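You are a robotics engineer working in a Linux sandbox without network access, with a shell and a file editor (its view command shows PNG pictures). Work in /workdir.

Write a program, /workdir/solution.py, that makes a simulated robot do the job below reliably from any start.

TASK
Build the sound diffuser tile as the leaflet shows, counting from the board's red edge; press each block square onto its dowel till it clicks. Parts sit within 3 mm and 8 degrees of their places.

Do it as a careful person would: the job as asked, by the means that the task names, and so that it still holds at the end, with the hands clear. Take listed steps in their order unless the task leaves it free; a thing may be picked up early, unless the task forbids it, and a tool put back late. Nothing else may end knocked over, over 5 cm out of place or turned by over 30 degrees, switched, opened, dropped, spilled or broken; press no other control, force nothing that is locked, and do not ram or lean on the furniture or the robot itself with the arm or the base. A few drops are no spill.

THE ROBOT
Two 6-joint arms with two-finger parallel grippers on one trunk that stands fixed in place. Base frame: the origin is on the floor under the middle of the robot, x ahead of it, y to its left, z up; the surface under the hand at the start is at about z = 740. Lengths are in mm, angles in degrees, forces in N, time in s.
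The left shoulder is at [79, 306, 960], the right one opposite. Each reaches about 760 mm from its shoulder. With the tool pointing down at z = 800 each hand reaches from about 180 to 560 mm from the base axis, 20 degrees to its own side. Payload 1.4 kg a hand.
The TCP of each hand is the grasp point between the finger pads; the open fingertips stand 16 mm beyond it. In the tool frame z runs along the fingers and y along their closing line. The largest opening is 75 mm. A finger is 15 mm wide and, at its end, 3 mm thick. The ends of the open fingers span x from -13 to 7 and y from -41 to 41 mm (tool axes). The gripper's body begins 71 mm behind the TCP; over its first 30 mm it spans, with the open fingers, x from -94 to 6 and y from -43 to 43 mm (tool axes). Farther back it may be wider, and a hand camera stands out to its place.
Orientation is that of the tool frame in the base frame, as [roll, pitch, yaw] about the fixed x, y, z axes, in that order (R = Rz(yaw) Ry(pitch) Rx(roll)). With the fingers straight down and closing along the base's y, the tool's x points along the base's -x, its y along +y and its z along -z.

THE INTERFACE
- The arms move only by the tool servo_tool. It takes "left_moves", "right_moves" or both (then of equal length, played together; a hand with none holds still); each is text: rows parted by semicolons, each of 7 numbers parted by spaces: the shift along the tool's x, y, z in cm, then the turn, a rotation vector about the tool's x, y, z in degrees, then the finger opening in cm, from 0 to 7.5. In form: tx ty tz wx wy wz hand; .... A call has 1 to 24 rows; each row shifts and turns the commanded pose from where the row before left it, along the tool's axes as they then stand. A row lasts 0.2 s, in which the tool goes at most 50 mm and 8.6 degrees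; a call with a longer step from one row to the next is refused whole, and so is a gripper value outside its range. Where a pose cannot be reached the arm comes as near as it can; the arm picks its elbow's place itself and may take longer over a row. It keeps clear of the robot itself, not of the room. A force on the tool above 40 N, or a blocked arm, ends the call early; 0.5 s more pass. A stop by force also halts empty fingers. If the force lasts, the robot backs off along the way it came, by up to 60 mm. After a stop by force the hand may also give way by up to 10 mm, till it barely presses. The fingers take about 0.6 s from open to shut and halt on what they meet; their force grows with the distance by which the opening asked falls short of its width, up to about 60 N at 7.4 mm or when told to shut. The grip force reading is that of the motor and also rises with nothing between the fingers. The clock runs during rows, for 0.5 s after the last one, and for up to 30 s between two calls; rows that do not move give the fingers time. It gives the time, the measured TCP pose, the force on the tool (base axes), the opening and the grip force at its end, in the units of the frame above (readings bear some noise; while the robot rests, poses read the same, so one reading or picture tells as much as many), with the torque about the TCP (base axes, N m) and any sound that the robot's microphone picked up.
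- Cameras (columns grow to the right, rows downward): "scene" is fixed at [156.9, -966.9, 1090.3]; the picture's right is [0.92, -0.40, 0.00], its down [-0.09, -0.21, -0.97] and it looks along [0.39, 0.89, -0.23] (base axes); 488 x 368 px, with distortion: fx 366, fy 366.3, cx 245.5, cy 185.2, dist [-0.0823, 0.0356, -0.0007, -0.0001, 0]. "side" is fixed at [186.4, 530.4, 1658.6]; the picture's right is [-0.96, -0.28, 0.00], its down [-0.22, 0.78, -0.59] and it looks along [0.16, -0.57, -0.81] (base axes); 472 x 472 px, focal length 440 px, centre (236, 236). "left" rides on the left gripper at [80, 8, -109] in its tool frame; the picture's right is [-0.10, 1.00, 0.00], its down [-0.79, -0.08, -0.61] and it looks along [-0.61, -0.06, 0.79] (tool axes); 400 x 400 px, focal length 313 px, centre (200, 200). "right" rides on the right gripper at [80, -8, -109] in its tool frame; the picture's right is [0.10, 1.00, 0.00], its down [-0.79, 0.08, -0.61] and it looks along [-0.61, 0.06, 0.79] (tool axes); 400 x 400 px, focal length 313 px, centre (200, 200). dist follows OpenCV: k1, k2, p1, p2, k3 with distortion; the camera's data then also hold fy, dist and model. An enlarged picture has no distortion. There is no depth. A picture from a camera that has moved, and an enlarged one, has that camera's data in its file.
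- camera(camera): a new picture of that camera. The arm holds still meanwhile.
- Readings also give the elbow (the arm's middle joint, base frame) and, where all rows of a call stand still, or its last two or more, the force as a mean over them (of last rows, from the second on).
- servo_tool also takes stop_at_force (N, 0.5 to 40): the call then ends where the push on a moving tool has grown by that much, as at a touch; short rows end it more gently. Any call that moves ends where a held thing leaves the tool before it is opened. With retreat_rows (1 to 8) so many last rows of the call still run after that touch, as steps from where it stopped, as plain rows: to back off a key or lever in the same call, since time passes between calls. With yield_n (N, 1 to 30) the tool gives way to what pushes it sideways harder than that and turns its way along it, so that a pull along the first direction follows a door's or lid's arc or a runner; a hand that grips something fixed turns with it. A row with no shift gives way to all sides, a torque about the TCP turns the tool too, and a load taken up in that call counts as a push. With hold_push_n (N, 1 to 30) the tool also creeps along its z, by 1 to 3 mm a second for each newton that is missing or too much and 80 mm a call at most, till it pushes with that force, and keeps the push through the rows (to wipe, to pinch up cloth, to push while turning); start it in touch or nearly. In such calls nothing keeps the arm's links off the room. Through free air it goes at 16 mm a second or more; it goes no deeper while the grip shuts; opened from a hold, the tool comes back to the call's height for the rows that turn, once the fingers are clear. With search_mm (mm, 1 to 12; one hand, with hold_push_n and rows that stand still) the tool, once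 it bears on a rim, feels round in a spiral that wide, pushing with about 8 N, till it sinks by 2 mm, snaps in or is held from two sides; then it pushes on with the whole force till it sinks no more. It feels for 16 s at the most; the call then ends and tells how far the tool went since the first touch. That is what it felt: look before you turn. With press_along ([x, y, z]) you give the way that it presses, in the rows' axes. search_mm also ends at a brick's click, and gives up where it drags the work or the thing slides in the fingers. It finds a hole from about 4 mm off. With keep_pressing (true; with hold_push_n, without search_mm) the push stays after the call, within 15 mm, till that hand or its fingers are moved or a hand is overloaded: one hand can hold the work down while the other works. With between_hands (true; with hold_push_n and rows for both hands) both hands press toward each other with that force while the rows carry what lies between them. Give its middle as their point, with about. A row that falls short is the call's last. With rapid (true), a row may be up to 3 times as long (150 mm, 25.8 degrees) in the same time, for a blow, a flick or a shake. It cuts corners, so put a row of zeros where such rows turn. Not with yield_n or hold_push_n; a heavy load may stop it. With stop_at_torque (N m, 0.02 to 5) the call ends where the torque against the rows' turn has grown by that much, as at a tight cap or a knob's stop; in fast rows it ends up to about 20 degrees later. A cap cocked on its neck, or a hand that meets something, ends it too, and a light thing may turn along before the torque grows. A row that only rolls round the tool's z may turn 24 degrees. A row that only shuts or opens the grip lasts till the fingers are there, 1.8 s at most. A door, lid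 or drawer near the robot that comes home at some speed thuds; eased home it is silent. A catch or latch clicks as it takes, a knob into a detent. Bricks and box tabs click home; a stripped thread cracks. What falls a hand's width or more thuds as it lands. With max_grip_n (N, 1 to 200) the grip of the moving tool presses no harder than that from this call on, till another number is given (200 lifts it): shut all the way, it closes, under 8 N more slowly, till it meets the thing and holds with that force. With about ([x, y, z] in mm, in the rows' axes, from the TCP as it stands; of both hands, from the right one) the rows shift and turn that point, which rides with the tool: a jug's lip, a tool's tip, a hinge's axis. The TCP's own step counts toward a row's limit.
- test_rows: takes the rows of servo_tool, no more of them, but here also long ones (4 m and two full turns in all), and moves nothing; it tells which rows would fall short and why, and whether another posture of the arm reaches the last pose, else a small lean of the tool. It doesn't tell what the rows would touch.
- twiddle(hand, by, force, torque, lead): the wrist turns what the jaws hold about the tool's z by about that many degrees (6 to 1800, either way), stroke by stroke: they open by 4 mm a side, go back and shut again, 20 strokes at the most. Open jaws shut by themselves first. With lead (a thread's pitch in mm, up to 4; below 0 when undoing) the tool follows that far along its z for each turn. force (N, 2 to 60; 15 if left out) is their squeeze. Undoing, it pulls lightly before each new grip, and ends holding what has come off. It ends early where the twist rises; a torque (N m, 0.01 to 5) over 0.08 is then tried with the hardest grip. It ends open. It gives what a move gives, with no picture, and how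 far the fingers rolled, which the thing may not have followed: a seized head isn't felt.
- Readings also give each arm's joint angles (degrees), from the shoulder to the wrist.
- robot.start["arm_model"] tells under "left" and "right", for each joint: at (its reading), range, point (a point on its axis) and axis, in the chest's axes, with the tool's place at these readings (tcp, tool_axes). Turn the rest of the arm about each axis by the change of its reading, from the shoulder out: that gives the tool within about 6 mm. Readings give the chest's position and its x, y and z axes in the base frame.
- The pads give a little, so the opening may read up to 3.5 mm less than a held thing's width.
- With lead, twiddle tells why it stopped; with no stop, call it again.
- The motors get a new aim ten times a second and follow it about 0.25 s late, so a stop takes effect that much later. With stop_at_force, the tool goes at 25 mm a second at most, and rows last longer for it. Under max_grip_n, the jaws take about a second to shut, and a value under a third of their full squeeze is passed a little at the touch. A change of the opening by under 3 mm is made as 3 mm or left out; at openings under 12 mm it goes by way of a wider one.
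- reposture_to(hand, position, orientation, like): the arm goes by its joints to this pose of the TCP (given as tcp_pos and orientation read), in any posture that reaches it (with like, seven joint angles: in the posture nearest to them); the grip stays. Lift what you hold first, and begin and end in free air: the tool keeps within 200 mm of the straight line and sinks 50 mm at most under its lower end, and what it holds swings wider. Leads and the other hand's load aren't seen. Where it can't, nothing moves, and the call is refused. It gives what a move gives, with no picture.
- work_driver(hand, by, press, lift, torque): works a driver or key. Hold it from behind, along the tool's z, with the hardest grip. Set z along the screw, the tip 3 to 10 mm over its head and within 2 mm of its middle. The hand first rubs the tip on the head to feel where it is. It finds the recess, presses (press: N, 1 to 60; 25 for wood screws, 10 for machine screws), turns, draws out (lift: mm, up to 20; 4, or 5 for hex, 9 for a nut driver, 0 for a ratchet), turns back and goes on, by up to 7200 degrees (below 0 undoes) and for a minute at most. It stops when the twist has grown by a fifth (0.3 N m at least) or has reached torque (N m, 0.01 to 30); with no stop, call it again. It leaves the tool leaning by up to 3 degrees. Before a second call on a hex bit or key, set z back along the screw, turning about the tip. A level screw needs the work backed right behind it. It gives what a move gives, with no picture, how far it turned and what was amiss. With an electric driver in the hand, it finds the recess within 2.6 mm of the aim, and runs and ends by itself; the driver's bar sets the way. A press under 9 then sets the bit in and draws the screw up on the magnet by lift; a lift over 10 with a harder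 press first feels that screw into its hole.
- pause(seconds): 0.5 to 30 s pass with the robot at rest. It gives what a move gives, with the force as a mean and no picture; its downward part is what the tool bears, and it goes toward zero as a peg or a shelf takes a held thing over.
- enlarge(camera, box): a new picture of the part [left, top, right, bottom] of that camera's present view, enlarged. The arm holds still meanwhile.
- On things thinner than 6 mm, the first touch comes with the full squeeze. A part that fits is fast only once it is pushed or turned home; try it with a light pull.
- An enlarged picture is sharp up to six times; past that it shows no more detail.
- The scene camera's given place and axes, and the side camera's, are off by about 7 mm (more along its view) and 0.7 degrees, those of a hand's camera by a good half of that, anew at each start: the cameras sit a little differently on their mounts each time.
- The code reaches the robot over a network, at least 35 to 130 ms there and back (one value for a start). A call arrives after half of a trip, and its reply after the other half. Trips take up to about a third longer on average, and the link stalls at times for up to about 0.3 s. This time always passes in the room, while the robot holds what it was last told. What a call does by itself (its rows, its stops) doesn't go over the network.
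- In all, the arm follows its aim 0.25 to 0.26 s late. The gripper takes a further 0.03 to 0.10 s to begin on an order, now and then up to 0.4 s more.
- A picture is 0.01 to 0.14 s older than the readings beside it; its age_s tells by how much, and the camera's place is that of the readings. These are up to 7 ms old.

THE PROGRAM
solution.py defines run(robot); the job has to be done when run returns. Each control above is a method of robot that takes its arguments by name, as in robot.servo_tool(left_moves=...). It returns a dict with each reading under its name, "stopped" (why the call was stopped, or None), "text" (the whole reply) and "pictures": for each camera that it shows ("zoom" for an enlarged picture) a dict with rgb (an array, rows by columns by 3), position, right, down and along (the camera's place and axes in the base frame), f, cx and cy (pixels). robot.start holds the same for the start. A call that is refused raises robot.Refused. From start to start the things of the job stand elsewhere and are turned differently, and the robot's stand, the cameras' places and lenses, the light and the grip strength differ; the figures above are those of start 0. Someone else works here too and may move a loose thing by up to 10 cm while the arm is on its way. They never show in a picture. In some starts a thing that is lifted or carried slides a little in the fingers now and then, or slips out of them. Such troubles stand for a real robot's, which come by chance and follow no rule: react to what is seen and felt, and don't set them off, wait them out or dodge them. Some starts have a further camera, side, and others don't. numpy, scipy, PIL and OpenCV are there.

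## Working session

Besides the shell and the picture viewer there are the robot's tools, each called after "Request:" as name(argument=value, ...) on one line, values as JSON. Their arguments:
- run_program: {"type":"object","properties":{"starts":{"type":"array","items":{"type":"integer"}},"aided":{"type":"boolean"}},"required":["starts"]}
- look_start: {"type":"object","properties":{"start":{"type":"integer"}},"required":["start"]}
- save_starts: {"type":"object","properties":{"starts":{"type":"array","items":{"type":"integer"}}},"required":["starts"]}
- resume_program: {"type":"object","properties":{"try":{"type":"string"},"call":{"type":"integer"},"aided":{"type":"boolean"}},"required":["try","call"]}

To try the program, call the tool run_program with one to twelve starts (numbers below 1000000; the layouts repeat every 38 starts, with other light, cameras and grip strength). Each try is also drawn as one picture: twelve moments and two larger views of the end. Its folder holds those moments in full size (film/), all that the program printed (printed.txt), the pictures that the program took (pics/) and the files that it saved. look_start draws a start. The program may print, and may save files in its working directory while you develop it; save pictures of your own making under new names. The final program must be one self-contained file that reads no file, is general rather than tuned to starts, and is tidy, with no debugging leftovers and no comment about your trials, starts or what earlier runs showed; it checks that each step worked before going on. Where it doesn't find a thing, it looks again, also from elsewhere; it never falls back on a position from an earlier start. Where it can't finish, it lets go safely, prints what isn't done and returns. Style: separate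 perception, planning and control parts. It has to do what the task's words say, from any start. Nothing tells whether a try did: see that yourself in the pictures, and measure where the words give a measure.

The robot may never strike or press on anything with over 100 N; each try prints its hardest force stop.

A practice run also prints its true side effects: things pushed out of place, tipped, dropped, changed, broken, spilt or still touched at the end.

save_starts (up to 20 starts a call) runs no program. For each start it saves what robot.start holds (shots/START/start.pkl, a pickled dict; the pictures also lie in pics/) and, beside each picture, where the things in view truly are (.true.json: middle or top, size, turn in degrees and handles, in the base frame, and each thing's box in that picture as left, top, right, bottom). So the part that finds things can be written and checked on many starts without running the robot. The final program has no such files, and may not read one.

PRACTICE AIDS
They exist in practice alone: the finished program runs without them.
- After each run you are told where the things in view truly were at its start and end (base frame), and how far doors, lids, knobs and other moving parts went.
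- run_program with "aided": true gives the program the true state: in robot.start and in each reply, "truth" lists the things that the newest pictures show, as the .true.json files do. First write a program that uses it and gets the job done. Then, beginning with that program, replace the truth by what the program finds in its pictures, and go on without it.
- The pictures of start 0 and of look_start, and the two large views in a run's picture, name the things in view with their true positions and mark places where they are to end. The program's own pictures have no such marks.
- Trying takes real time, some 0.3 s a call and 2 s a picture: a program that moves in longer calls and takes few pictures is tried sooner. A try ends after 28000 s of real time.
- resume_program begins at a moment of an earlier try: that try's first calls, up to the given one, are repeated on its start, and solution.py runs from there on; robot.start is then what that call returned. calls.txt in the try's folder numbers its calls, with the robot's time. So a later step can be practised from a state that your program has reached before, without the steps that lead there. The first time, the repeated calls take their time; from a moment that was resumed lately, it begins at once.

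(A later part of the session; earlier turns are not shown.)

```bash
cd /workdir; cat src/3_planning.py
```

```text
# ======================================================================================
# Planning
# ======================================================================================

OPENING = 53.0
GRIP_POINT = np.array([-1.0, 0.0, 7.0])  # the middle of the pads' contact, in the tool frame
GRIP_DEPTHS = (8.0, 12.0, 18.0, 26.0)  # of that point under a block's top
TILTS = (-40, -30, -20, -10, 0, 8, 15, 22, 28, 34, 40, 45, 50, 54, 58, 61)  # degrees
FLIP_TILTS = {-40: 50, 50: -40, 54: -36}  # degrees, before and after a quarter turn
BEST_TILT = 15  # degrees: the wrist then stands right over the block
LEAST_GAP, ROOMY_GAP, TRAVEL_GAP = 4.0, 14.0, 20.0
LEAST_RESERVE = 2.6  # degrees
PRESS_FORCES = (21.0, 27.0)
QUARTERS = np.radians([0, 90, 180, 270])
DOWN = np.array([0.0, 0.0, -1.0])
DETOUR_COST, CLEARING_COST = 4.0, 9.0
HIGH_POSTURES = np.radians([(-12, -10, 22, 0), (12, -27, 15, 0)])  # of the four middle joints
WALL_GAP = 96.0  # behind the middle of the leaflet

Grip = namedtuple("Grip", "arm tool opening cost blockers")
Site = namedtuple("Site", "room rise pressed")
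Transfer = namedtuple("Transfer", "block take put target cell")


@functools.lru_cache
def hand_shape(opening):
    """The hand as spheres (x, y, z, radius) in the tool frame; most are mere points."""
    points = []
    for level, z in enumerate(np.linspace(FINGER_SECTIONS[0, 0], FINGER_SECTIONS[-1, 0], 40)):
        rear, inner, outer = (np.interp(-z, -FINGER_SECTIONS[:, 0], column)
                              for column in FINGER_SECTIONS.T[1:])
        count = 1 if level % 3 else int((FINGER_FRONT - rear) / 9) + 2  # the slanted edge is densest
        points += itertools.product(np.linspace(rear - 1.5, FINGER_FRONT, count),
                                    np.outer((-1, 1), opening / 2 + np.r_[inner, outer]).flat, [z])
    points += [(x, y, z) for x, y, z in itertools.product(np.linspace(-94, 6, 11),
                                                          np.linspace(-43, 43, 9), (-71, -86, -101))
               if z == -71 or abs(x + 44) > 49 or abs(y) > 42]
    motor = [(-44, 0, z, 34) for z in (-120, -145, -170)]
    camera = [(x, 0, -117, 14) for x in range(0, 70, 15)] + [(88, 0, -117, 24)]
    return np.r_[np.c_[points, np.zeros(len(points))], motor, camera]


def block_shape(block):
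    """Points on the surface of a held block, as spheres in the tool frame."""
    ticks = [np.linspace(-side / 2, side / 2, int(side / 12) + 2) for side in block.size]
    points = np.array(list(itertools.product(*ticks)))
    points = points[np.any(abs(points) > block.size / 2 - 0.1, axis=1)]
    return np.c_[transform(block.local, points), np.zeros(len(points))]


def placed_shape(tool, shape):
    return np.c_[transform(tool, shape[:, :3]), shape[:, 3]]


def grip_pose(point, yaw, tilt, cant):
    rotation = rot_z(yaw) @ rot_x(np.radians(cant)) @ tool_rotation(0.0, np.radians(tilt))
    return make_pose(point - rotation @ GRIP_POINT, rotation)


def heading(tool):
    """The yaw and tilt of a tool whose closing line is level."""
    yaw = np.arctan2(-tool[0, 1], tool[1, 1])
    return yaw, np.arctan2(tool[:2, 2] @ (np.cos(yaw), np.sin(yaw)), -tool[2, 2])


def bearing(arm, point):
    return np.arctan2(point[1] - arm.foot[1, 3], point[0] - arm.foot[0, 3])


def pushing_aim(arm, tool, force):
    """The aim at which the tool, stopped at this pose, pushes down with that force."""
    joints = arm.joints_for(raised(tool, -FLEX * force))
    return joints + arm.lead(joints, transform(tool, GRIP_POINT), force * DOWN)


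def squared_in_fingers(local):
    """Where closing fingers bring a block, in the tool frame."""
    return shifted(aligned(local, (0, 1, 0)), (0, -local[1, 3], 0))


def entry_gates(scene, cell):
    """Where a block on its way down to the cell passes its neighbours' top edges, as shifts from
    its seat in the board's axes. It keeps as far from each edge as taller neighbours let it."""
    beside = [(cell_point(block.cell)[:2] - cell_point(cell)[:2], block.size[2])
              for block in scene.blocks if block.cell and max(abs(np.subtract(block.cell, cell))) == 1]
    shifts = np.array(list(itertools.product(np.arange(-2.5, 2.6, 0.25), repeat=2)))
    gates = []
    for level in sorted({height for _, height in beside}, reverse=True):
        risk = 0.01 * np.sum(shifts ** 2, axis=1)
        for place, height in beside:
            gap = np.max(abs(shifts - place), axis=1) - BLOCK_WIDTH
            risk += np.exp(-gap / 1.5) if height == level else (height > level) * (gap < 0.7)
        gates.append(np.r_[shifts[np.argmin(risk)], level])
    return gates


class Room:
    """Obstacles, as boxes (pose, size) under names."""
    FAR = 40.0

    def __init__(self, boxes):
        self.names = list(boxes)
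        self.poses = np.array([pose for pose, _ in boxes.values()])
        self.halves = np.array([size for _, size in boxes.values()]) / 2
        self.extents = np.einsum("mij,mj->mi", abs(self.poses[:, :3, :3]), self.halves)

    def gaps(self, spheres):
        """The distance from the spheres to each box, up to FAR; below zero where they overlap."""
        low = np.min(spheres[:, :3] - spheres[:, 3:], axis=0) - self.FAR
        high = np.max(spheres[:, :3] + spheres[:, 3:], axis=0) + self.FAR
        middles = self.poses[:, :3, 3]
        near = np.all((middles + self.extents > low) & (middles - self.extents < high), axis=1)
        local = (spheres[:, :3] - middles[near, None]) @ self.poses[near, :3, :3]
        beyond = abs(local) - self.halves[near, None]
        distances = np.linalg.norm(np.maximum(beyond, 0), axis=2) + np.minimum(beyond.max(axis=2), 0)
        gaps = np.full(len(self.names), self.FAR)
        gaps[near] = np.min(distances - spheres[:, 3], axis=1, initial=self.FAR)
        return gaps


def platform_gap(arm, joints, opening):
    """The hand's distance from the robot's platform as the robot reckons it, by its readings."""
    hand = placed_shape(arm.links(joints)[-1], hand_shape(opening))
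    return Room({"platform": PLATFORM}).gaps(hand)[0]


class Planner:
    """Finds free ways and viewpoints for the arms in the scene as it is known."""

    def __init__(self, scene):
        self.scene = scene

    def room(self, without=()):
        scene = self.scene
        boxes = {"table": (make_pose((500, 0, TABLE_Z - 50)), (2000, 2000, 100)),
                 "unknown": (make_pose((500, 0, TABLE_Z)), (2000, 2000, 2 * BLOCK_HEIGHTS["grey"])),
                 "platform": PLATFORM}
        for arm in scene.arms.values():
            boxes[arm] = (arm.foot, (110, 110, 220))
        if scene.board:
            field = 3 * PITCH + 2 * DOWEL_RADIUS
            boxes["dowels"] = (scene.board.local, (field, field, BOARD_SIZE[2] + 2 * DOWEL_HEIGHT))
        if scene.leaflet:
            boxes["stand"] = (scene.leaflet.local @ make_pose((0, 0, -60)), (300, 297, 120))
            boxes["wall"] = (make_pose(scene.leaflet.local[:3, 3] + (WALL_GAP + 100, 0, 0)),
                             (200, 2000, 2000))
        elif scene.board:
            boxes["stand"] = (make_pose(scene.board.local[:3, 3] + (170, 0, 0), rot_y(LEAFLET_LEAN)),
                              (100, 600, 2 * LEAFLET_SIZE[1]))
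        for body in scene.bodies:
            if not isinstance(body.carrier, ArmModel):
                boxes[body] = (body.pose(), body.size)
        return Room({name: box for name, box in boxes.items() if name not in without})

    def shape(self, arm, opening):
        load = self.scene.load(arm)
        return np.r_[hand_shape(BLOCK_WIDTH), block_shape(load)] if load else hand_shape(opening)

    def free_height(self, arm, tool, opening):
        """How far to rise from this pose to be clear for travel, within the arm's reach."""
        room, shape, height = self.room(), self.shape(arm, opening), 0.0
        while (height < 180 and arm.reaches(raised(tool, height + 8), 1.0)
               and room.gaps(placed_shape(raised(tool, height), shape)).min() < TRAVEL_GAP + 4):
            height += 8
        return height

    def route(self, arm, start, goal, opening):
        """Postures that lead from start to goal over the obstacles, or None."""
        room, shape = self.room(), self.shape(arm, opening)

        def gaps(joints):
            return np.r_[room.gaps(placed_shape(arm.true_tool(joints), shape)),
                         platform_gap(arm, joints, opening or BLOCK_WIDTH)]

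        def free(a, b, needed):
            count = int(np.degrees(abs(b - a) @ (1, 1, 1, 0.6, 0.4, 0.3)) / 2) + 2
            return all(np.all(gaps(joints) >= needed) for joints in np.linspace(a, b, count))

        def lifted(joints, needed):
            """The posture itself, and those reached from it on the way to a high posture."""
            postures = [joints + share * np.r_[0, high - joints[1:5], 0]
                        for share, high in itertools.product((0.2, 0.45, 0.7, 1), HIGH_POSTURES)]
            return [joints] + [posture for posture in postures if free(joints, posture, needed)]

        for gap in (TRAVEL_GAP, 2 * LEAST_GAP, 1.0):
            needed = np.minimum(np.minimum(gaps(start), gaps(goal)) - 2, gap)
            if free(start, goal, needed):
                return [goal]
            ways = [(start, first, second, goal) for first, second in
                    itertools.product(lifted(start, needed), lifted(goal, needed))]
            for way in sorted(ways, key=lambda way: np.linalg.norm(np.diff(way, axis=0), axis=1).sum()):
                if free(way[1], way[2], needed):
                    return [b for a, b in zip(way, way[1:]) if b is not a]
        return None

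    def viewpoint(self, arm, target, distance, yaw, tilt):
        """A free posture from which the camera sees the target, as near as may be to the
        wished distance and heading, or None."""
        room, shape = self.room(), self.shape(arm, FULL_OPENING)
        sight = rot_y(np.radians(-21))[:, 2]  # the middle of the view ahead of the fingers
        changes = itertools.product((0, 25, -25, 50, -50, 80, -80, 120, 170),
                                    (0, 20, -20, 45, -45, 80, -80),
                                    (0, -8, 8, -16, 16, -25, 25, -35, 35, 45))
        for farther, turn, lean in sorted(changes, key=lambda c: np.abs(c) @ (0.3, 0.6, 1)):
            rotation = tool_rotation(yaw + np.radians(turn), tilt + np.radians(lean))
            tool = make_pose(target - rotation @ (arm.mount[:3, 3] + (distance + farther) * sight),
                             rotation)
            if (distance + farther > 170 and arm.reaches(tool, 4.0)
                    and room.gaps(placed_shape(tool, shape)).min() > TRAVEL_GAP
                    and platform_gap(arm, arm.joints_for(tool), FULL_OPENING) > LEAST_GAP):
                return arm.joints_for(tool)
        return None


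class Sequencer:
    """Chooses which block goes where next, by which arm and with which grip."""

    def __init__(self, scene, planner):
        self.scene, self.planner = scene, planner
        self.setbacks = Counter()  # by block, by cell and by (arm, tilt)
        corners = transform(scene.board.local, box_corners(BOARD_SIZE) * 0.8)
        known = np.r_[corners, [block.local[:3, 3] for block in scene.blocks]]
        self.table = cv2.convexHull(known[:, :2].astype(np.float32))

    def site(self, block, pose, pressed):
        foot = 2 * pose[2, 3] - top_of(pose, block.size)
        rise = 22 + max([DOWEL_HEIGHT] + [
            top_of(other.pose(), other.size) - foot for other in self.scene.resting
            if other is not block and np.linalg.norm((other.pose() - pose)[:2, 3]) < 72])
        return Site(self.planner.room((block, "unknown", pressed and "dowels")), rise, pressed)

    def judge(self, arm, tool, opening, site, grace=0.0):
        """The grip at this tool pose, with the loose blocks in its way, or None. The limits
        on gaps and on the joints' reserve are eased by grace."""
        room, rise, pressed = site
        joints = arm.joints_for(tool)
        reserve = arm.reserve(joints)
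        if min(reserve, arm.reserve(arm.joints_for(raised(tool, rise)))) < LEAST_RESERVE - grace:
            return None
        gaps = room.gaps(placed_shape(tool, hand_shape(opening)))
        blockers = [name for name, gap in zip(room.names, gaps) if gap < LEAST_GAP - grace]
        if not all(name in self.scene.loose for name in blockers):
            return None
        if any(platform_gap(arm, pushing_aim(arm, tool, force), opening) < LEAST_GAP - grace
               for force in ((0, 10, *PRESS_FORCES) if pressed else (0,))):
            return None
        tight = np.maximum(ROOMY_GAP - gaps[gaps >= LEAST_GAP - grace], 0) / (ROOMY_GAP - LEAST_GAP)
        cost = np.sum(tight ** 2 + tight ** 8) + ramp(reserve, 12.0, 0.0) + CLEARING_COST * len(blockers)
        cost += ((np.degrees(heading(tool)[1]) - BEST_TILT) / 35) ** 2
        if pressed:
            lead = arm.lead(joints, tool[:3, 3], PRESS_FORCES[0] * DOWN)
            cost += (np.degrees(np.linalg.norm(lead[3:])) / 9) ** 4
        return Grip(arm, tool, opening, cost, blockers)

    def all_grips(self, block, pose, pressed=False, tilts=TILTS, skew=0, cant=0, short=0):
        """The grips of the block at this pose, each with its key (arm, tilt, depth). They are
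        skew to its faces and canted sideways by so many degrees, and so far short of its middle."""
        site, top = self.site(block, pose, pressed), top_of(pose, block.size)
        middle = transform(pose, (0, 0, min(block.size[2] / 2 - 10, 15)))
        yaws = [np.arctan2(-axis[0], axis[1]) + np.radians(skew + turn)
                for axis in pose[:3, :2].T if abs(axis[2]) < 0.5 for turn in (0, 180)]
        depths = [depth for depth in GRIP_DEPTHS if depth + 17 < 2 * (top - pose[2, 3])]
        for arm, tilt, depth, yaw in itertools.product(self.scene.arms.values(), tilts, depths, yaws):
            point = np.r_[middle[:2], top - depth] - short * rot_z(yaw)[:, 0]
            grip = self.judge(arm, grip_pose(point, yaw, tilt, cant), OPENING + abs(skew) / 2, site)
            if grip:
                extra = (depths[-1] - depth) / 25 + (skew / 12) ** 2 + (cant / 6) ** 2 + (short / 6) ** 2
                yield (arm, tilt, depth), grip._replace(cost=grip.cost + extra + self.setbacks[arm, tilt])

    @staticmethod
    def best_by_key(grips):
        return dict(sorted(grips, key=lambda entry: -entry[1].cost))

    def grips(self, block, pose, pressed=False):
        return self.best_by_key(self.all_grips(block, pose, pressed))

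    def rough_grips(self, block):
        """Grips that will do to fetch a block from the end of the arm's reach."""
        ways = itertools.product((0, 10, -10, 20, -20, 30, -30), (0, 7, -7, 13, -13), (0, 6, 11))
        return self.best_by_key(entry for way in ways for entry in
                                self.all_grips(block, block.local, False, TILTS[-4:], *way))

    @staticmethod
    def pair(takes, puts):
        """The cost and the two ends of the best grip that serves at both."""
        return min(((takes[key].cost + puts[key].cost, takes[key], puts[key])
                    for key in takes if key in puts), key=lambda option: option[0],
                   default=(np.inf, None, None))

    @staticmethod
    def cheapest(grips):
        return min(grips.values(), key=lambda grip: grip.cost, default=Grip(None, None, 0, 1e3, []))

    def spots(self, block, reserved, lying=False):
        """Free places on the table, roomiest first, out of the reserved grips' way."""
        radius = np.hypot(BLOCK_WIDTH, max(BLOCK_WIDTH, lying * block.size[2])) / 2
        room = self.planner.room(without=(block, "unknown", "table"))
        hands = [placed_shape(grip.tool, hand_shape(grip.opening)) for grip in reserved]
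        others = [other.pose()[:2, 3] for other in self.scene.resting if other is not block]
        left, near, width, depth = cv2.boundingRect(self.table)
        found = []
        for x, y in itertools.product(range(left, left + width, 10), range(near, near + depth, 10)):
            if cv2.pointPolygonTest(self.table, (x, y), False) < 0:
                continue
            column = Room({block: (make_pose((x, y, TABLE_Z)), 2 * np.r_[radius, radius, block.size[2]])})
            axis = np.array([(x, y, TABLE_Z + z, radius) for z in np.linspace(0, block.size[2], 4)])
            gap = room.gaps(axis).min()
            if gap > 10 and all(column.gaps(hand)[0] > ROOMY_GAP for hand in hands):
                space = min([130] + [np.hypot(*(other - (x, y))) for other in others])
                found.append(((130 - space) / 30 + (Room.FAR - gap) / 30, np.array([x, y], float)))
        chosen = []
        for crowding, spot in sorted(found, key=lambda entry: entry[0]):
            if len(chosen) < 24 and all(np.hypot(*(spot - other)) > 45 for _, other in chosen):
                chosen.append((crowding, spot))
        return chosen

    def detour(self, block, takes, seats, reserved):
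        """A transfer to a place on the table from which the block can go on, or None."""
        best = (np.inf, None)
        for (crowding, spot), yaw in itertools.product(self.spots(block, reserved), (0, 30, 60)):
            if crowding + self.cheapest(takes).cost >= best[0] - 1:
                break
            target = make_pose(np.r_[spot, TABLE_Z + block.size[2] / 2], rot_z(np.radians(yaw)))
            there = {key: grip for key, grip in self.grips(block, target).items() if not grip.blockers}
            cost, take, put = self.pair(takes, there)
            onward = self.pair(there, seats)[0] - self.cheapest(seats).cost if seats else 0.0
            if cost + crowding + min(onward, 3 * DETOUR_COST) < best[0]:
                best = (cost + crowding + min(onward, 3 * DETOUR_COST),
                        Transfer(block, take, put, target, None))
        return best[1]

    def set_downs(self, block, arm, local, tilt):
        """The free grips of this tilt, best first, that set a block held so down on the table."""
        lying, puts = abs((tool_rotation(0.0, tilt) @ local[:3, :3])[2, 2]) < 0.7, []
        for (crowding, spot), yaw in itertools.product(self.spots(block, (), lying), range(0, 360, 20)):
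            rotation = tool_rotation(np.radians(yaw), tilt) @ local[:3, :3]
            target = resting_pose(make_pose(np.r_[spot, TABLE_Z], rotation), block.size)
            tool = target @ inverse(local)
            put = arm.reaches(tool, LEAST_RESERVE) and self.judge(
                arm, tool, OPENING, self.site(block, target, False), 2.5)
            if put and not put.blockers:
                puts.append(put._replace(cost=put.cost + crowding))
        return sorted(puts, key=lambda put: put.cost)

    def flips(self, block, pose):
        """Grips, best first, each with the tilt that then turns the block toward upright."""
        found = []
        for (_, tilt, _), grip in self.all_grips(block, pose, tilts=FLIP_TILTS):
            after = np.radians(FLIP_TILTS[tilt])
            turned = tool_rotation(0.0, after) @ (inverse(grip.tool) @ pose)[:3, :3]
            if turned[2, 2] > pose[2, 2] + 0.4:
                found.append((grip, after))
        return sorted(found, key=lambda flip: flip[0].cost)

    def righting(self, block):
        """A transfer that brings a fallen block a step nearer to standing on the table: it is
        turned by a quarter, or else laid where that can be done. None if there is no way."""
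        def promising(pose):
            return pose[2, 2] > 0.9 or any(not grip.blockers for grip, _ in self.flips(block, pose))

        plain = sorted((self.grips(block, block.local) or self.rough_grips(block)).values(),
                       key=lambda grip: grip.cost)
        options = self.flips(block, block.local)[:6] + [(grip, heading(grip.tool)[1]) for grip in plain[:6]]
        for take, tilt in sorted(options, key=lambda option: len(option[0].blockers)):
            local = inverse(take.tool) @ block.local
            put = next((put for put in self.set_downs(block, take.arm, local, tilt)
                        if promising(put.tool @ local)), None)
            transfer = put and self.unblocked(Transfer(block, take, put, put.tool @ local, None))
            if transfer:
                return transfer
        return None

    def unblocked(self, transfer, reserved=(), tried=()):
        """The transfer itself, or one that first takes a block out of its way, or None."""
        if transfer is None:
            return None
        blockers = transfer.take.blockers + transfer.put.blockers
        if not blockers:
            return transfer
        reserved, tried = (*reserved, transfer.take, transfer.put), (*tried, transfer.block)
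        for block in sorted(blockers, key=lambda block: -block.size[2]):
            takes = {key: grip for key, grip in self.grips(block, block.local).items()
                     if block.upright and not set(grip.blockers) & set(tried)}
            clearing = self.unblocked(self.detour(block, takes, None, reserved), reserved, tried)
            if clearing:
                return clearing
        return None

    def next_transfer(self, kind, cells):
        """The next move toward filling these cells with blocks of this kind, or None."""
        for block in self.scene.loose:
            transfer = not block.upright and self.righting(block)
            if transfer:
                return transfer
        blocks = [block for block in self.scene.loose if block.kind == kind and block.upright]
        if not blocks:
            return None
        takes = {block: self.grips(block, block.local) for block in blocks}
        seats = {cell: self.grips(Block(kind, make_pose()), self.scene.board.seat(cell, kind), True)
                 for cell in cells}
        direct, costs = {}, {}
        for block, cell in itertools.product(blocks, cells):
            direct[block, cell] = self.pair(takes[block], seats[cell])
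            round_about = (self.cheapest(takes[block]).cost + self.cheapest(seats[cell]).cost
                           + DETOUR_COST * (1 + block.detours ** 2 / 2))
            costs[block, cell] = min(direct[block, cell][0], round_about)
        for cell in sorted(cells, key=lambda cell: (self.setbacks[cell] // 2, -self.farness(cell))):
            def total(block):
                later = [other for other in cells if other != cell]
                rest = min(sum(min(costs[pair], 20) for pair in zip(order, later)) for order in
                           itertools.permutations(other for other in blocks if other is not block))
                return costs[block, cell] + 0.6 * rest + 2 * self.setbacks[block]

            for block in sorted(blocks, key=total) if seats[cell] else ():
                cost, take, put = direct[block, cell]
                transfer = None
                if cost > costs[block, cell]:
                    transfer = self.unblocked(
                        self.detour(block, takes[block] or self.rough_grips(block), seats[cell],
                                    [self.cheapest(seats[cell])]))
                if take and not transfer:
                    transfer = self.unblocked(
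                        Transfer(block, take, put, self.scene.board.seat(cell, kind), cell))
                if transfer:
                    return transfer
        return None

    def delivery(self, block, planned):
        """Where the held block can go as it now sits in the fingers: to the planned place if
        there is one, else onto a free spot of the table. None if there is no such place."""
        arm = block.carrier
        if planned:
            if planned.cell:
                seat = self.scene.board.seat(planned.cell, block.kind)
                targets = [seat @ make_pose(rotation=rot_z(turn)) for turn in QUARTERS]
            else:
                targets = [resting_pose(planned.put.tool @ block.local, block.size)]
            site = self.site(block, targets[0], bool(planned.cell))
            puts = [self.judge(arm, target @ inverse(block.local), OPENING, site, 2.5)
                    for target in targets]
            puts = [put for put in puts if put and not put.blockers]
            if puts:
                put = min(puts, key=lambda put: put.cost)
                return Transfer(block, None, put, put.tool @ block.local, planned.cell)
        for turn in QUARTERS[[0, 1, 3, 2]]:
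            top = rot_y(turn) @ block.local[:3, 2]
            tilt = np.arctan2(-top[0], -top[2])
            puts = self.set_downs(block, arm, block.local, tilt) if top[2] < -0.3 else []
            if puts:
                return Transfer(block, None, puts[0], puts[0].tool @ block.local, None)
        return None

    def farness(self, cell):
        """Far cells are filled first: the hand has to lean over the near ones to reach them."""
        point = transform(self.scene.board.local, cell_point(cell))
        return min(np.hypot(*(point - arm.foot[:3, 3])[:2]) for arm in self.scene.arms.values())
```

```bash
cd /workdir; cat src/4_control.py; sed -n 1,300p src/5_job.py
```

```text
# ======================================================================================
# Control
# ======================================================================================

MOST_ROWS = 24
DITHER = np.radians([0.6, -0.8, 0.8, 1.5, 1.5, 1.5])  # a little over the joints' dead bands
TREMBLE = DITHER * [[1], [-1]]
JIGGLE = np.r_[TREMBLE, TREMBLE * (-1, 1, 1, 1, -1, -1)]


class Setback(Exception):
    """A step went wrong; the job looks again and goes on from what it finds."""


def dithered(postures, shares, pattern=TREMBLE):
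    """The postures with a shake laid over them, which keeps friction from holding joints back."""
    return [joints + share * shake
            for joints, share, shake in zip(postures, shares, itertools.cycle(pattern))]


class Hand:
    """Moves one arm along postures, and keeps its readings."""

    def __init__(self, robot, arm):
        self.robot, self.arm, self.side = robot, arm, arm.side
        self.reply = robot.start
        self.aim, self.opening = self.joints, FULL_OPENING
        self.clicks = 0  # heard while this hand moved, less the pops of blocks that came off again
        self.anchor()

    @property
    def joints(self):
        return self.arm.solve(read_tool_pose(self.reply, self.side))

    @property
    def tool(self):
        return self.arm.true_tool(self.joints)

    @property
    def width(self):
        return self.reply[self.side + "_grip_width"]

    @property
    def holding(self):
        return self.opening == 0 and self.width > 20

    def listen(self, reply):
        for line in reply["text"].splitlines():
            if line.startswith("heard"):
                self.clicks += line.count("snap") + line.count("click") - line.count("pop")
        return reply

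    def picture(self):
        reply = self.listen(self.robot.camera(camera=self.side))
        return View(self.arm, reply["pictures"][self.side], self.width)

    def anchor(self):
        """Make the present pose the commanded one, from which rows count."""
        self.aim = self.joints
        position, orientation, like = (list(self.reply[f"{self.side}_{name}"])
                                       for name in ("tcp_pos", "orientation", "joint angles"))
        try:
            self.reply = self.listen(self.robot.reposture_to(
                hand=self.side, position=position, orientation=orientation, like=like))
        except self.robot.Refused:
            self.reply = self.listen(self.robot.pause(seconds=0.5))

    def play(self, way, opening=None, pace=45.0, may_stop=False):
        """Pass through the postures, one to a row unless that would be more than pace mm."""
        loaded = self.holding and not opening
        self.opening = self.opening if opening is None else opening
        postures = self.paced(np.clip(way, JOINT_LOW, JOINT_HIGH), pace)
        for first in range(0, len(postures), MOST_ROWS):
            trouble = self.send(postures[first:first + MOST_ROWS])
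            if trouble:
                self.anchor()
            if loaded and not self.holding:
                raise Setback(f"the block slipped from the {self.side} hand")
            if trouble and may_stop:
                return
            if trouble:
                raise Setback(f"the {self.side} arm {trouble}")

    def send(self, postures):
        """Play one call's rows; returns what kept the arm from following them, or None."""
        poses = [self.arm.links(joints)[-1] for joints in (self.aim, *postures)]
        steps = [to_step(inverse(a) @ b) for a, b in zip(poses, poses[1:])]
        rows = [(*step[:3] / 10, *np.degrees(step[3:]), self.opening / 10) for step in steps]
        text = ";".join(" ".join(f"{value:.5f}" for value in row) for row in rows)
        try:
            self.reply = self.listen(self.robot.servo_tool(**{self.side + "_moves": text}))
        except self.robot.Refused:
            return "refused a move"
        self.aim = postures[-1]
        if "out of reach" in self.reply["text"] or "short by" in self.reply["text"]:
            return "fell short of its aim"
        return "was stopped" if self.reply["stopped"] else None

    def paced(self, way, pace):
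        """The way from the present aim, cut into rows of at most pace mm."""
        postures, last = [], self.aim
        for goal in way:
            poses = [self.arm.links(joints)[-1] for joints in np.linspace(last, goal, 7)]
            steps = np.array([to_step(inverse(a) @ b) for a, b in zip(poses, poses[1:])])
            count = 6 * max(np.linalg.norm(steps[:, :3], axis=1).max() / pace,
                            np.linalg.norm(steps[:, 3:], axis=1).max() / np.radians(7.5))
            postures += list(np.linspace(last, goal, int(count) + 2)[1:])
            last = goal
        return postures

    def travel(self, way, opening=None):
        """Follow a way of postures and come to rest at its end."""
        postures = [self.aim] + self.paced(way, 38.0)
        easing = [0.3 * postures[-2] + 0.7 * postures[-1]]
        self.play(postures[1:-1] + easing + [way[-1]] * 2, opening)

    def line(self, start, goal, pace):
        """Postures, after the start, that take the tool straight to the goal pose."""
        shift = start[:3, 3] - goal[:3, 3]
        count = int(np.linalg.norm(shift) / pace) + 1
        return [self.arm.joints_for(shifted(goal, shift * (1 - index / count)))
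                for index in range(1, count + 1)]

    def slide(self, goal, pace=15.0, shake=0.0, opening=None):
        """Move the tool in a straight line."""
        postures = self.paced(self.line(self.arm.true_tool(self.aim), goal, pace), 2 * pace)
        if shake:
            shares = [shake] * len(postures) + [0.6 * shake, 0.3 * shake, 0.0]
            postures = dithered(postures + [self.arm.joints_for(goal)] * 3, shares)
        self.play(postures, opening)

    def settle(self, goal, point, tolerance, trim=(0.0, 0.0, 0.0)):
        """Bring a point of the tool frame to rest over its place at the goal pose. The trim is
        the shift of the aim that makes up for the arm's trailing; returns its new value."""
        for attempt in range(7):
            miss = transform(self.tool, point) - transform(goal, point)
            trim = trim - (0.4 if attempt else 0.3) * miss
            if max(np.hypot(*miss[:2]), 0.7 * abs(miss[2])) < tolerance * (1 + (attempt / 5) ** 2):
                log("   settle", attempt, miss, trim)  # DEV
                return trim
            if np.linalg.norm(miss) > 16:
                break
            joints = self.arm.joints_for(shifted(goal, trim))
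            self.play(dithered([joints] * 6, (1.0, 0.85, 0.65, 0.45, 0.2, 0.0)))
        log("NOTE settle", attempt, miss)  # DEV
        raise Setback(f"the {self.side} hand doesn't come to its aim")

    def push(self, pose, forces, shake):
        """Bear down on what stops the tool at this pose, with one force to a row, jiggling."""
        aims = [pushing_aim(self.arm, pose, force) for force in forces]
        self.play(dithered(aims, [shake] * (len(aims) - 1) + [0.0], JIGGLE), may_stop=True)

    def ease(self, pose, force):
        self.play([pushing_aim(self.arm, pose, force)], pace=12.0, may_stop=True)

    def shut(self):
        self.play([self.aim] * 2, 0.0)

    def open(self, opening, aim):
        """Open the fingers while the aim goes over to this one. A stop halts them, so insist."""
        for _ in range(3):
            self.play(np.linspace(self.aim, aim, 3), opening, may_stop=True)
            if self.width > opening - 4:
                return
        raise Setback(f"the {self.side} hand doesn't open")


class Rig:
    """Takes either hand to postures and viewpoints; only one is over the table at a time."""

    def __init__(self, robot, scene):
        self.scene, self.planner = scene, Planner(scene)
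        self.hands = {arm: Hand(robot, arm) for arm in scene.arms.values()}

    @staticmethod
    def rest_posture(arm):
        return arm.solve(make_pose((200, 490 * arm.sign, 1000), tool_rotation(0.7 * arm.sign, 0.0)))

    def move(self, arm, joints, opening=None):
        hand = self.hands[arm]
        way = self.planner.route(arm, hand.aim, joints, max(hand.opening, opening or 0))
        if way is None:
            raise Setback(f"no free way for the {arm.side} arm")
        hand.travel(way, opening)

    def park(self, arm):
        if np.max(abs(self.hands[arm].aim - self.rest_posture(arm))) > 0.05:
            self.move(arm, self.rest_posture(arm))

    def go(self, arm, joints, opening=None):
        for other in self.hands:
            if other is not arm:
                self.park(other)
        self.move(arm, joints, opening)

    def rise(self, arm):
        hand = self.hands[arm]
        tool = arm.true_tool(hand.aim)
        hand.slide(raised(tool, self.planner.free_height(arm, tool, hand.opening)))

    def go_above(self, arm, tool, opening=None):
        height = self.planner.free_height(arm, tool, opening or self.hands[arm].opening)
        self.go(arm, arm.joints_for(raised(tool, height)), opening)

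    def nearest_arm(self, point):
        return min(self.hands, key=lambda arm: np.hypot(*(point[:2] - arm.foot[:2, 3])))

    def look(self, arm, target, distance, turn, tilt):
        """A view of the target, or None. Turn and tilt are wishes, in degrees; the turn counts
        from the way that leads from the arm's foot to the target."""
        yaw = bearing(arm, target) + np.radians(turn)
        opening = None if self.scene.load(arm) else FULL_OPENING
        joints = self.planner.viewpoint(arm, target, distance, yaw, np.radians(tilt))
        if joints is None:
            return None
        self.go(arm, joints, opening)
        return self.hands[arm].picture()


# ======================================================================================
# The job
# ======================================================================================

class Unfinished(Exception):
    """The job can't be taken any further."""


class Surveyor:
    """Looks round till the board, the leaflet and the blocks are known."""

    def __init__(self, rig):
        self.rig, self.scene = rig, rig.scene
        self.hints = []  # where blocks that have gone missing were last known to be
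        self.ghosts = []  # places at which a closer look showed no block

    def survey(self):
        scene, views = self.scene, []
        scene.clear()
        for arm in self.rig.hands:
            views += self.calibrate(arm)
        views += self.locate_leaflet(views)
        for arm in reversed(self.rig.hands):
            views += self.sweep(arm, 0.0)
        for view in views:
            scene.observe(view)
        find_blocks(scene, views)
        first_reading, scene.plan = scene.plan, self.read_leaflet()
        log("plan", "".join(scene.plan.get(c, "-")[0] for c in CELLS), scene.leaflet.local[:3, 3], scene.plan == first_reading)  # DEV
        if scene.plan != first_reading:
            for block in scene.blocks:
                scene.remove(block)
            find_blocks(scene, views)
        for view in views:
            scene.observe(view)
            dump("survey", self.scene, view)  # DEV

    def locate_board(self, arm):
        """A view in which the arm's camera is matched to the board."""
        scene = self.scene
        for x, y in ((430, -30), (380, 60), (380, -140), (500, 0), (450, -200), (450, 160)):
            middle = scene.board.local[:2, 3] + (x - 430, y + 30) if scene.board else (x, y)
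            view = self.rig.look(arm, np.r_[middle, TABLE_Z], 440, 15 * arm.sign, 5)
            seen = find_board(view) if view else None
            if seen is None:
                continue
            fresh = scene.board is None
            if fresh:
                scene.board = Board(resting_pose(seen, BOARD_SIZE))
                scene.add(scene.board)
                scene.doubt_slide(scene.board, 80.0, 10.0)
            if match_board(scene, view):
                return view
            dump("noboard", self.scene, view)  # DEV
            if fresh:
                scene.remove(scene.board)
                scene.board = None
        raise Setback("the board wasn't found")

    def calibrate(self, arm):
        """Learn the arm's errors from views of the board in differing postures."""
        views = [self.locate_board(arm)]
        for distance, turn, tilt in ((350, 40, 10), (280, 65, 0), (300, -15, 0), (300, 25, 25),
                                     (380, 0, 10), (330, 50, 15), (260, 20, 5)):
            view = self.rig.look(arm, self.scene.board.local[:3, 3], distance, turn * arm.sign, tilt)
            if view and match_board(self.scene, view):
                views.append(view)
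            if len(views) == 5:
                return views
        raise Setback(f"the {arm.side} camera's pictures don't match the board")

    def locate_leaflet(self, views):
        """Find the dowels and the leaflet, with a first reading of the plan; returns the new views."""
        scene, looks = self.scene, []
        for aside in (-120, -40, -200, 60, 160):
            target = scene.board.local[:3, 3] + (170, aside, 40)
            arm = self.rig.nearest_arm(target)
            view = self.rig.look(arm, target, 330, -np.degrees(bearing(arm, target)), 30)
            if view is None:
                continue
            looks.append(view)
            for other in views + looks:
                scene.observe(other)
            pose = find_leaflet(looks, scene.board)
            dowels = find_dowels(scene, views + looks)
            if pose is None or dowels is None:
                continue
            scene.leaflet, scene.board.dowels = Leaflet(pose), dowels
            scene.add(scene.leaflet)
            scene.doubt_slide(scene.leaflet, 10.0, 5.0)
            scene.doubt(scene.leaflet, spread(3.0, 0.3))
            for other in [view] + views + looks:
                scene.fit(other)
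            scene.plan = read_plan(scene, looks, 0.5)
            if scene.plan:
                return looks
            scene.remove(scene.leaflet)
            scene.leaflet = None
        raise Setback("the leaflet wasn't found")

    def read_leaflet(self):
        """The plan as read from close by, past the blocks that stand in front of it."""
        middle, views = self.scene.leaflet.plan_points([(0, 0)])[0], []
        arm = self.rig.nearest_arm(middle)
        for tilt, yaw in itertools.product((5, 30), (0, 35, -35, 70, -70)):
            view = self.rig.look(arm, middle, 290, yaw - np.degrees(bearing(arm, middle)), tilt)
            if view:
                self.scene.observe(view)
                dump("leaflet", self.scene, view)  # DEV
                views.append(view)
                plan = read_plan(self.scene, views, 0.55 + 0.3 / len(views))
                if plan:
                    return plan
        raise Setback("the leaflet couldn't be read")

    def sweep(self, arm, turn):
        """Views that cover the arm's side of the table round the board."""
        views = []
        for ahead, aside in ((200, 280), (100, 170), (30, 310), (-60, 200), (-140, 290), (-150, 60)):
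            target = self.scene.board.local[:3, 3] + (ahead, aside * arm.sign, 20)
            view = self.rig.look(arm, target, 370, turn, 0)
            if view:
                self.scene.observe(view, fingers=True)
                views.append(view)
        return views

    def study(self, arm, target, distance, turn=0.0, tilt=5.0):
        """Look at the target and update the scene; returns the sightings."""
        view = self.rig.look(arm, target, distance, turn, tilt)
        return self.take_in(view) if view else {}

    def take_in(self, view):
        """Update the scene from a view; returns the sightings."""
        scene, load, before = self.scene, self.scene.load(view.arm), self.scene.snapshot()
        dump("before", self.scene, view)  # DEV
        sightings = scene.observe(view)
        slid = find_load(scene, view) if load and sightings.get(load, UNSEEN).quality < 0.88 else None
        if slid is not None:
            scene.restore(before)
            scene.assign(load, view.arm, slid)
            scene.doubt(load, spread(1.5, 2.0))
            sightings = scene.observe(view)
        dump("after", self.scene, view, sightings)  # DEV
        for block in scene.loose:
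            if block.tumbled and sightings.get(block, UNSEEN).good and find_hole(scene, [view], block):
                raise Setback(f"the {block} has its hole at the other end")
        return sightings

    def confirm(self, block):
        """Make sure, by views of its own, that a loose block is where it is thought to be."""
        place = block.local[:3, 3]
        for turn in (0, 50, -50):
            sighting = self.study(self.rig.nearest_arm(place), place, 280, turn).get(block, UNSEEN)
            if sighting.good:
                return
            if sighting.bad:
                break
        self.ghosts.append(place)
        self.forget(block, place)
        raise Setback(f"the {block} isn't where it was")

    def forget(self, block, place):
        self.hints.append(np.r_[place[:2], TABLE_Z + 20])
        self.scene.remove(block)

    def find_missing(self):
        """Look for the blocks whose places are unknown: round the hints, then everywhere."""
        scene, views = self.scene, []
        for (turn, tilt), hint in itertools.product(((0, 0), (50, 10), (-50, 10), (0, -25)), self.hints):
            view = self.rig.look(self.rig.nearest_arm(hint), hint, 400, turn, tilt)
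            if view:
                scene.observe(view)
                views.append(view)
                dump("hint", self.scene, view)  # DEV
        for turn in (None, 30, -30):
            for arm in self.rig.hands if turn else ():
                views += self.sweep(arm, turn)
            find_blocks(scene, views, () if self.hints else self.ghosts, bool(self.hints))
            if scene.complete:
                self.hints = []
                return


class Mounting:
    """Brings a held block down between its neighbours, onto its dowel and home."""
    HOVER, CLICK_TRAVEL = 7.0, 1.0

    def __init__(self, surveyor, transfer):
        self.surveyor, self.scene = surveyor, surveyor.scene
        self.block, self.cell = transfer.block, transfer.cell
        self.hand = surveyor.rig.hands[transfer.put.arm]
        self.seat = inverse(self.scene.board.local) @ transfer.target
        self.earlier_clicks, self.trim = self.hand.clicks, np.zeros(3)

    @property
    def clicked(self):
        return self.hand.clicks > self.earlier_clicks

    def tool(self, shift=(0.0, 0.0, 0.0)):
        """The tool's pose with the block so far from its seat, in the board's axes."""
        return self.scene.board.local @ shifted(self.seat, shift) @ inverse(self.block.local)

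    @property
    def foot(self):
        return transform(self.block.local, (0, 0, -self.block.size[2] / 2))

    @property
    def offset(self):
        """Of the block's foot from its seat."""
        return transform(self.hand.tool, self.foot) - transform(self.tool(), self.foot)

    @property
    def height(self):
        return self.offset[2]

    def carry_out(self):
        """Ends with the block clicked home and let go, or else with a setback and the block held.

        A block that leans jams on its dowel, so each further press begins with a new grip."""
        try:
            self.lower()
        except Setback:
            if not self.clicked:
                raise
        for force, cant in zip(np.repeat(PRESS_FORCES, (2, 3)), (0.0, 0.0, 1.2, -1.2, 0.0)):
            self.press(force)
            self.let_go()
            if self.clicked:
                return
            self.regrip(cant)
        raise Setback(f"the {self.block} didn't click")

    def lower(self):
        self.sight()
        for gate in entry_gates(self.scene, self.cell):
            if not any(self.pass_edges(gate) for _ in range(4)):
                raise Setback(f"the {self.block} didn't pass its neighbours")
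        if not any(self.thread(aside) for aside in ((0, 0), (0, 0), (2, 0), (-1, 2), (-1, -2))):
            raise Setback(f"the {self.block} didn't go onto its dowel")

    def sight(self):
        """Measure anew how the block sits in the fingers and where the board is."""
        held = self.block.local
        self.scene.doubt(self.block, spread(1.0, 1.5))
        self.scene.doubt_slide(self.scene.board, 1.0, 0.4)
        sightings = self.surveyor.take_in(self.hand.picture())
        tile = tile_sighting(self.scene.board, sightings)
        log("   sight", transform(self.hand.tool, self.foot) - transform(self.tool(), self.foot), "tile %d %.2f" % (tile.marks, tile.edges))  # DEV
```

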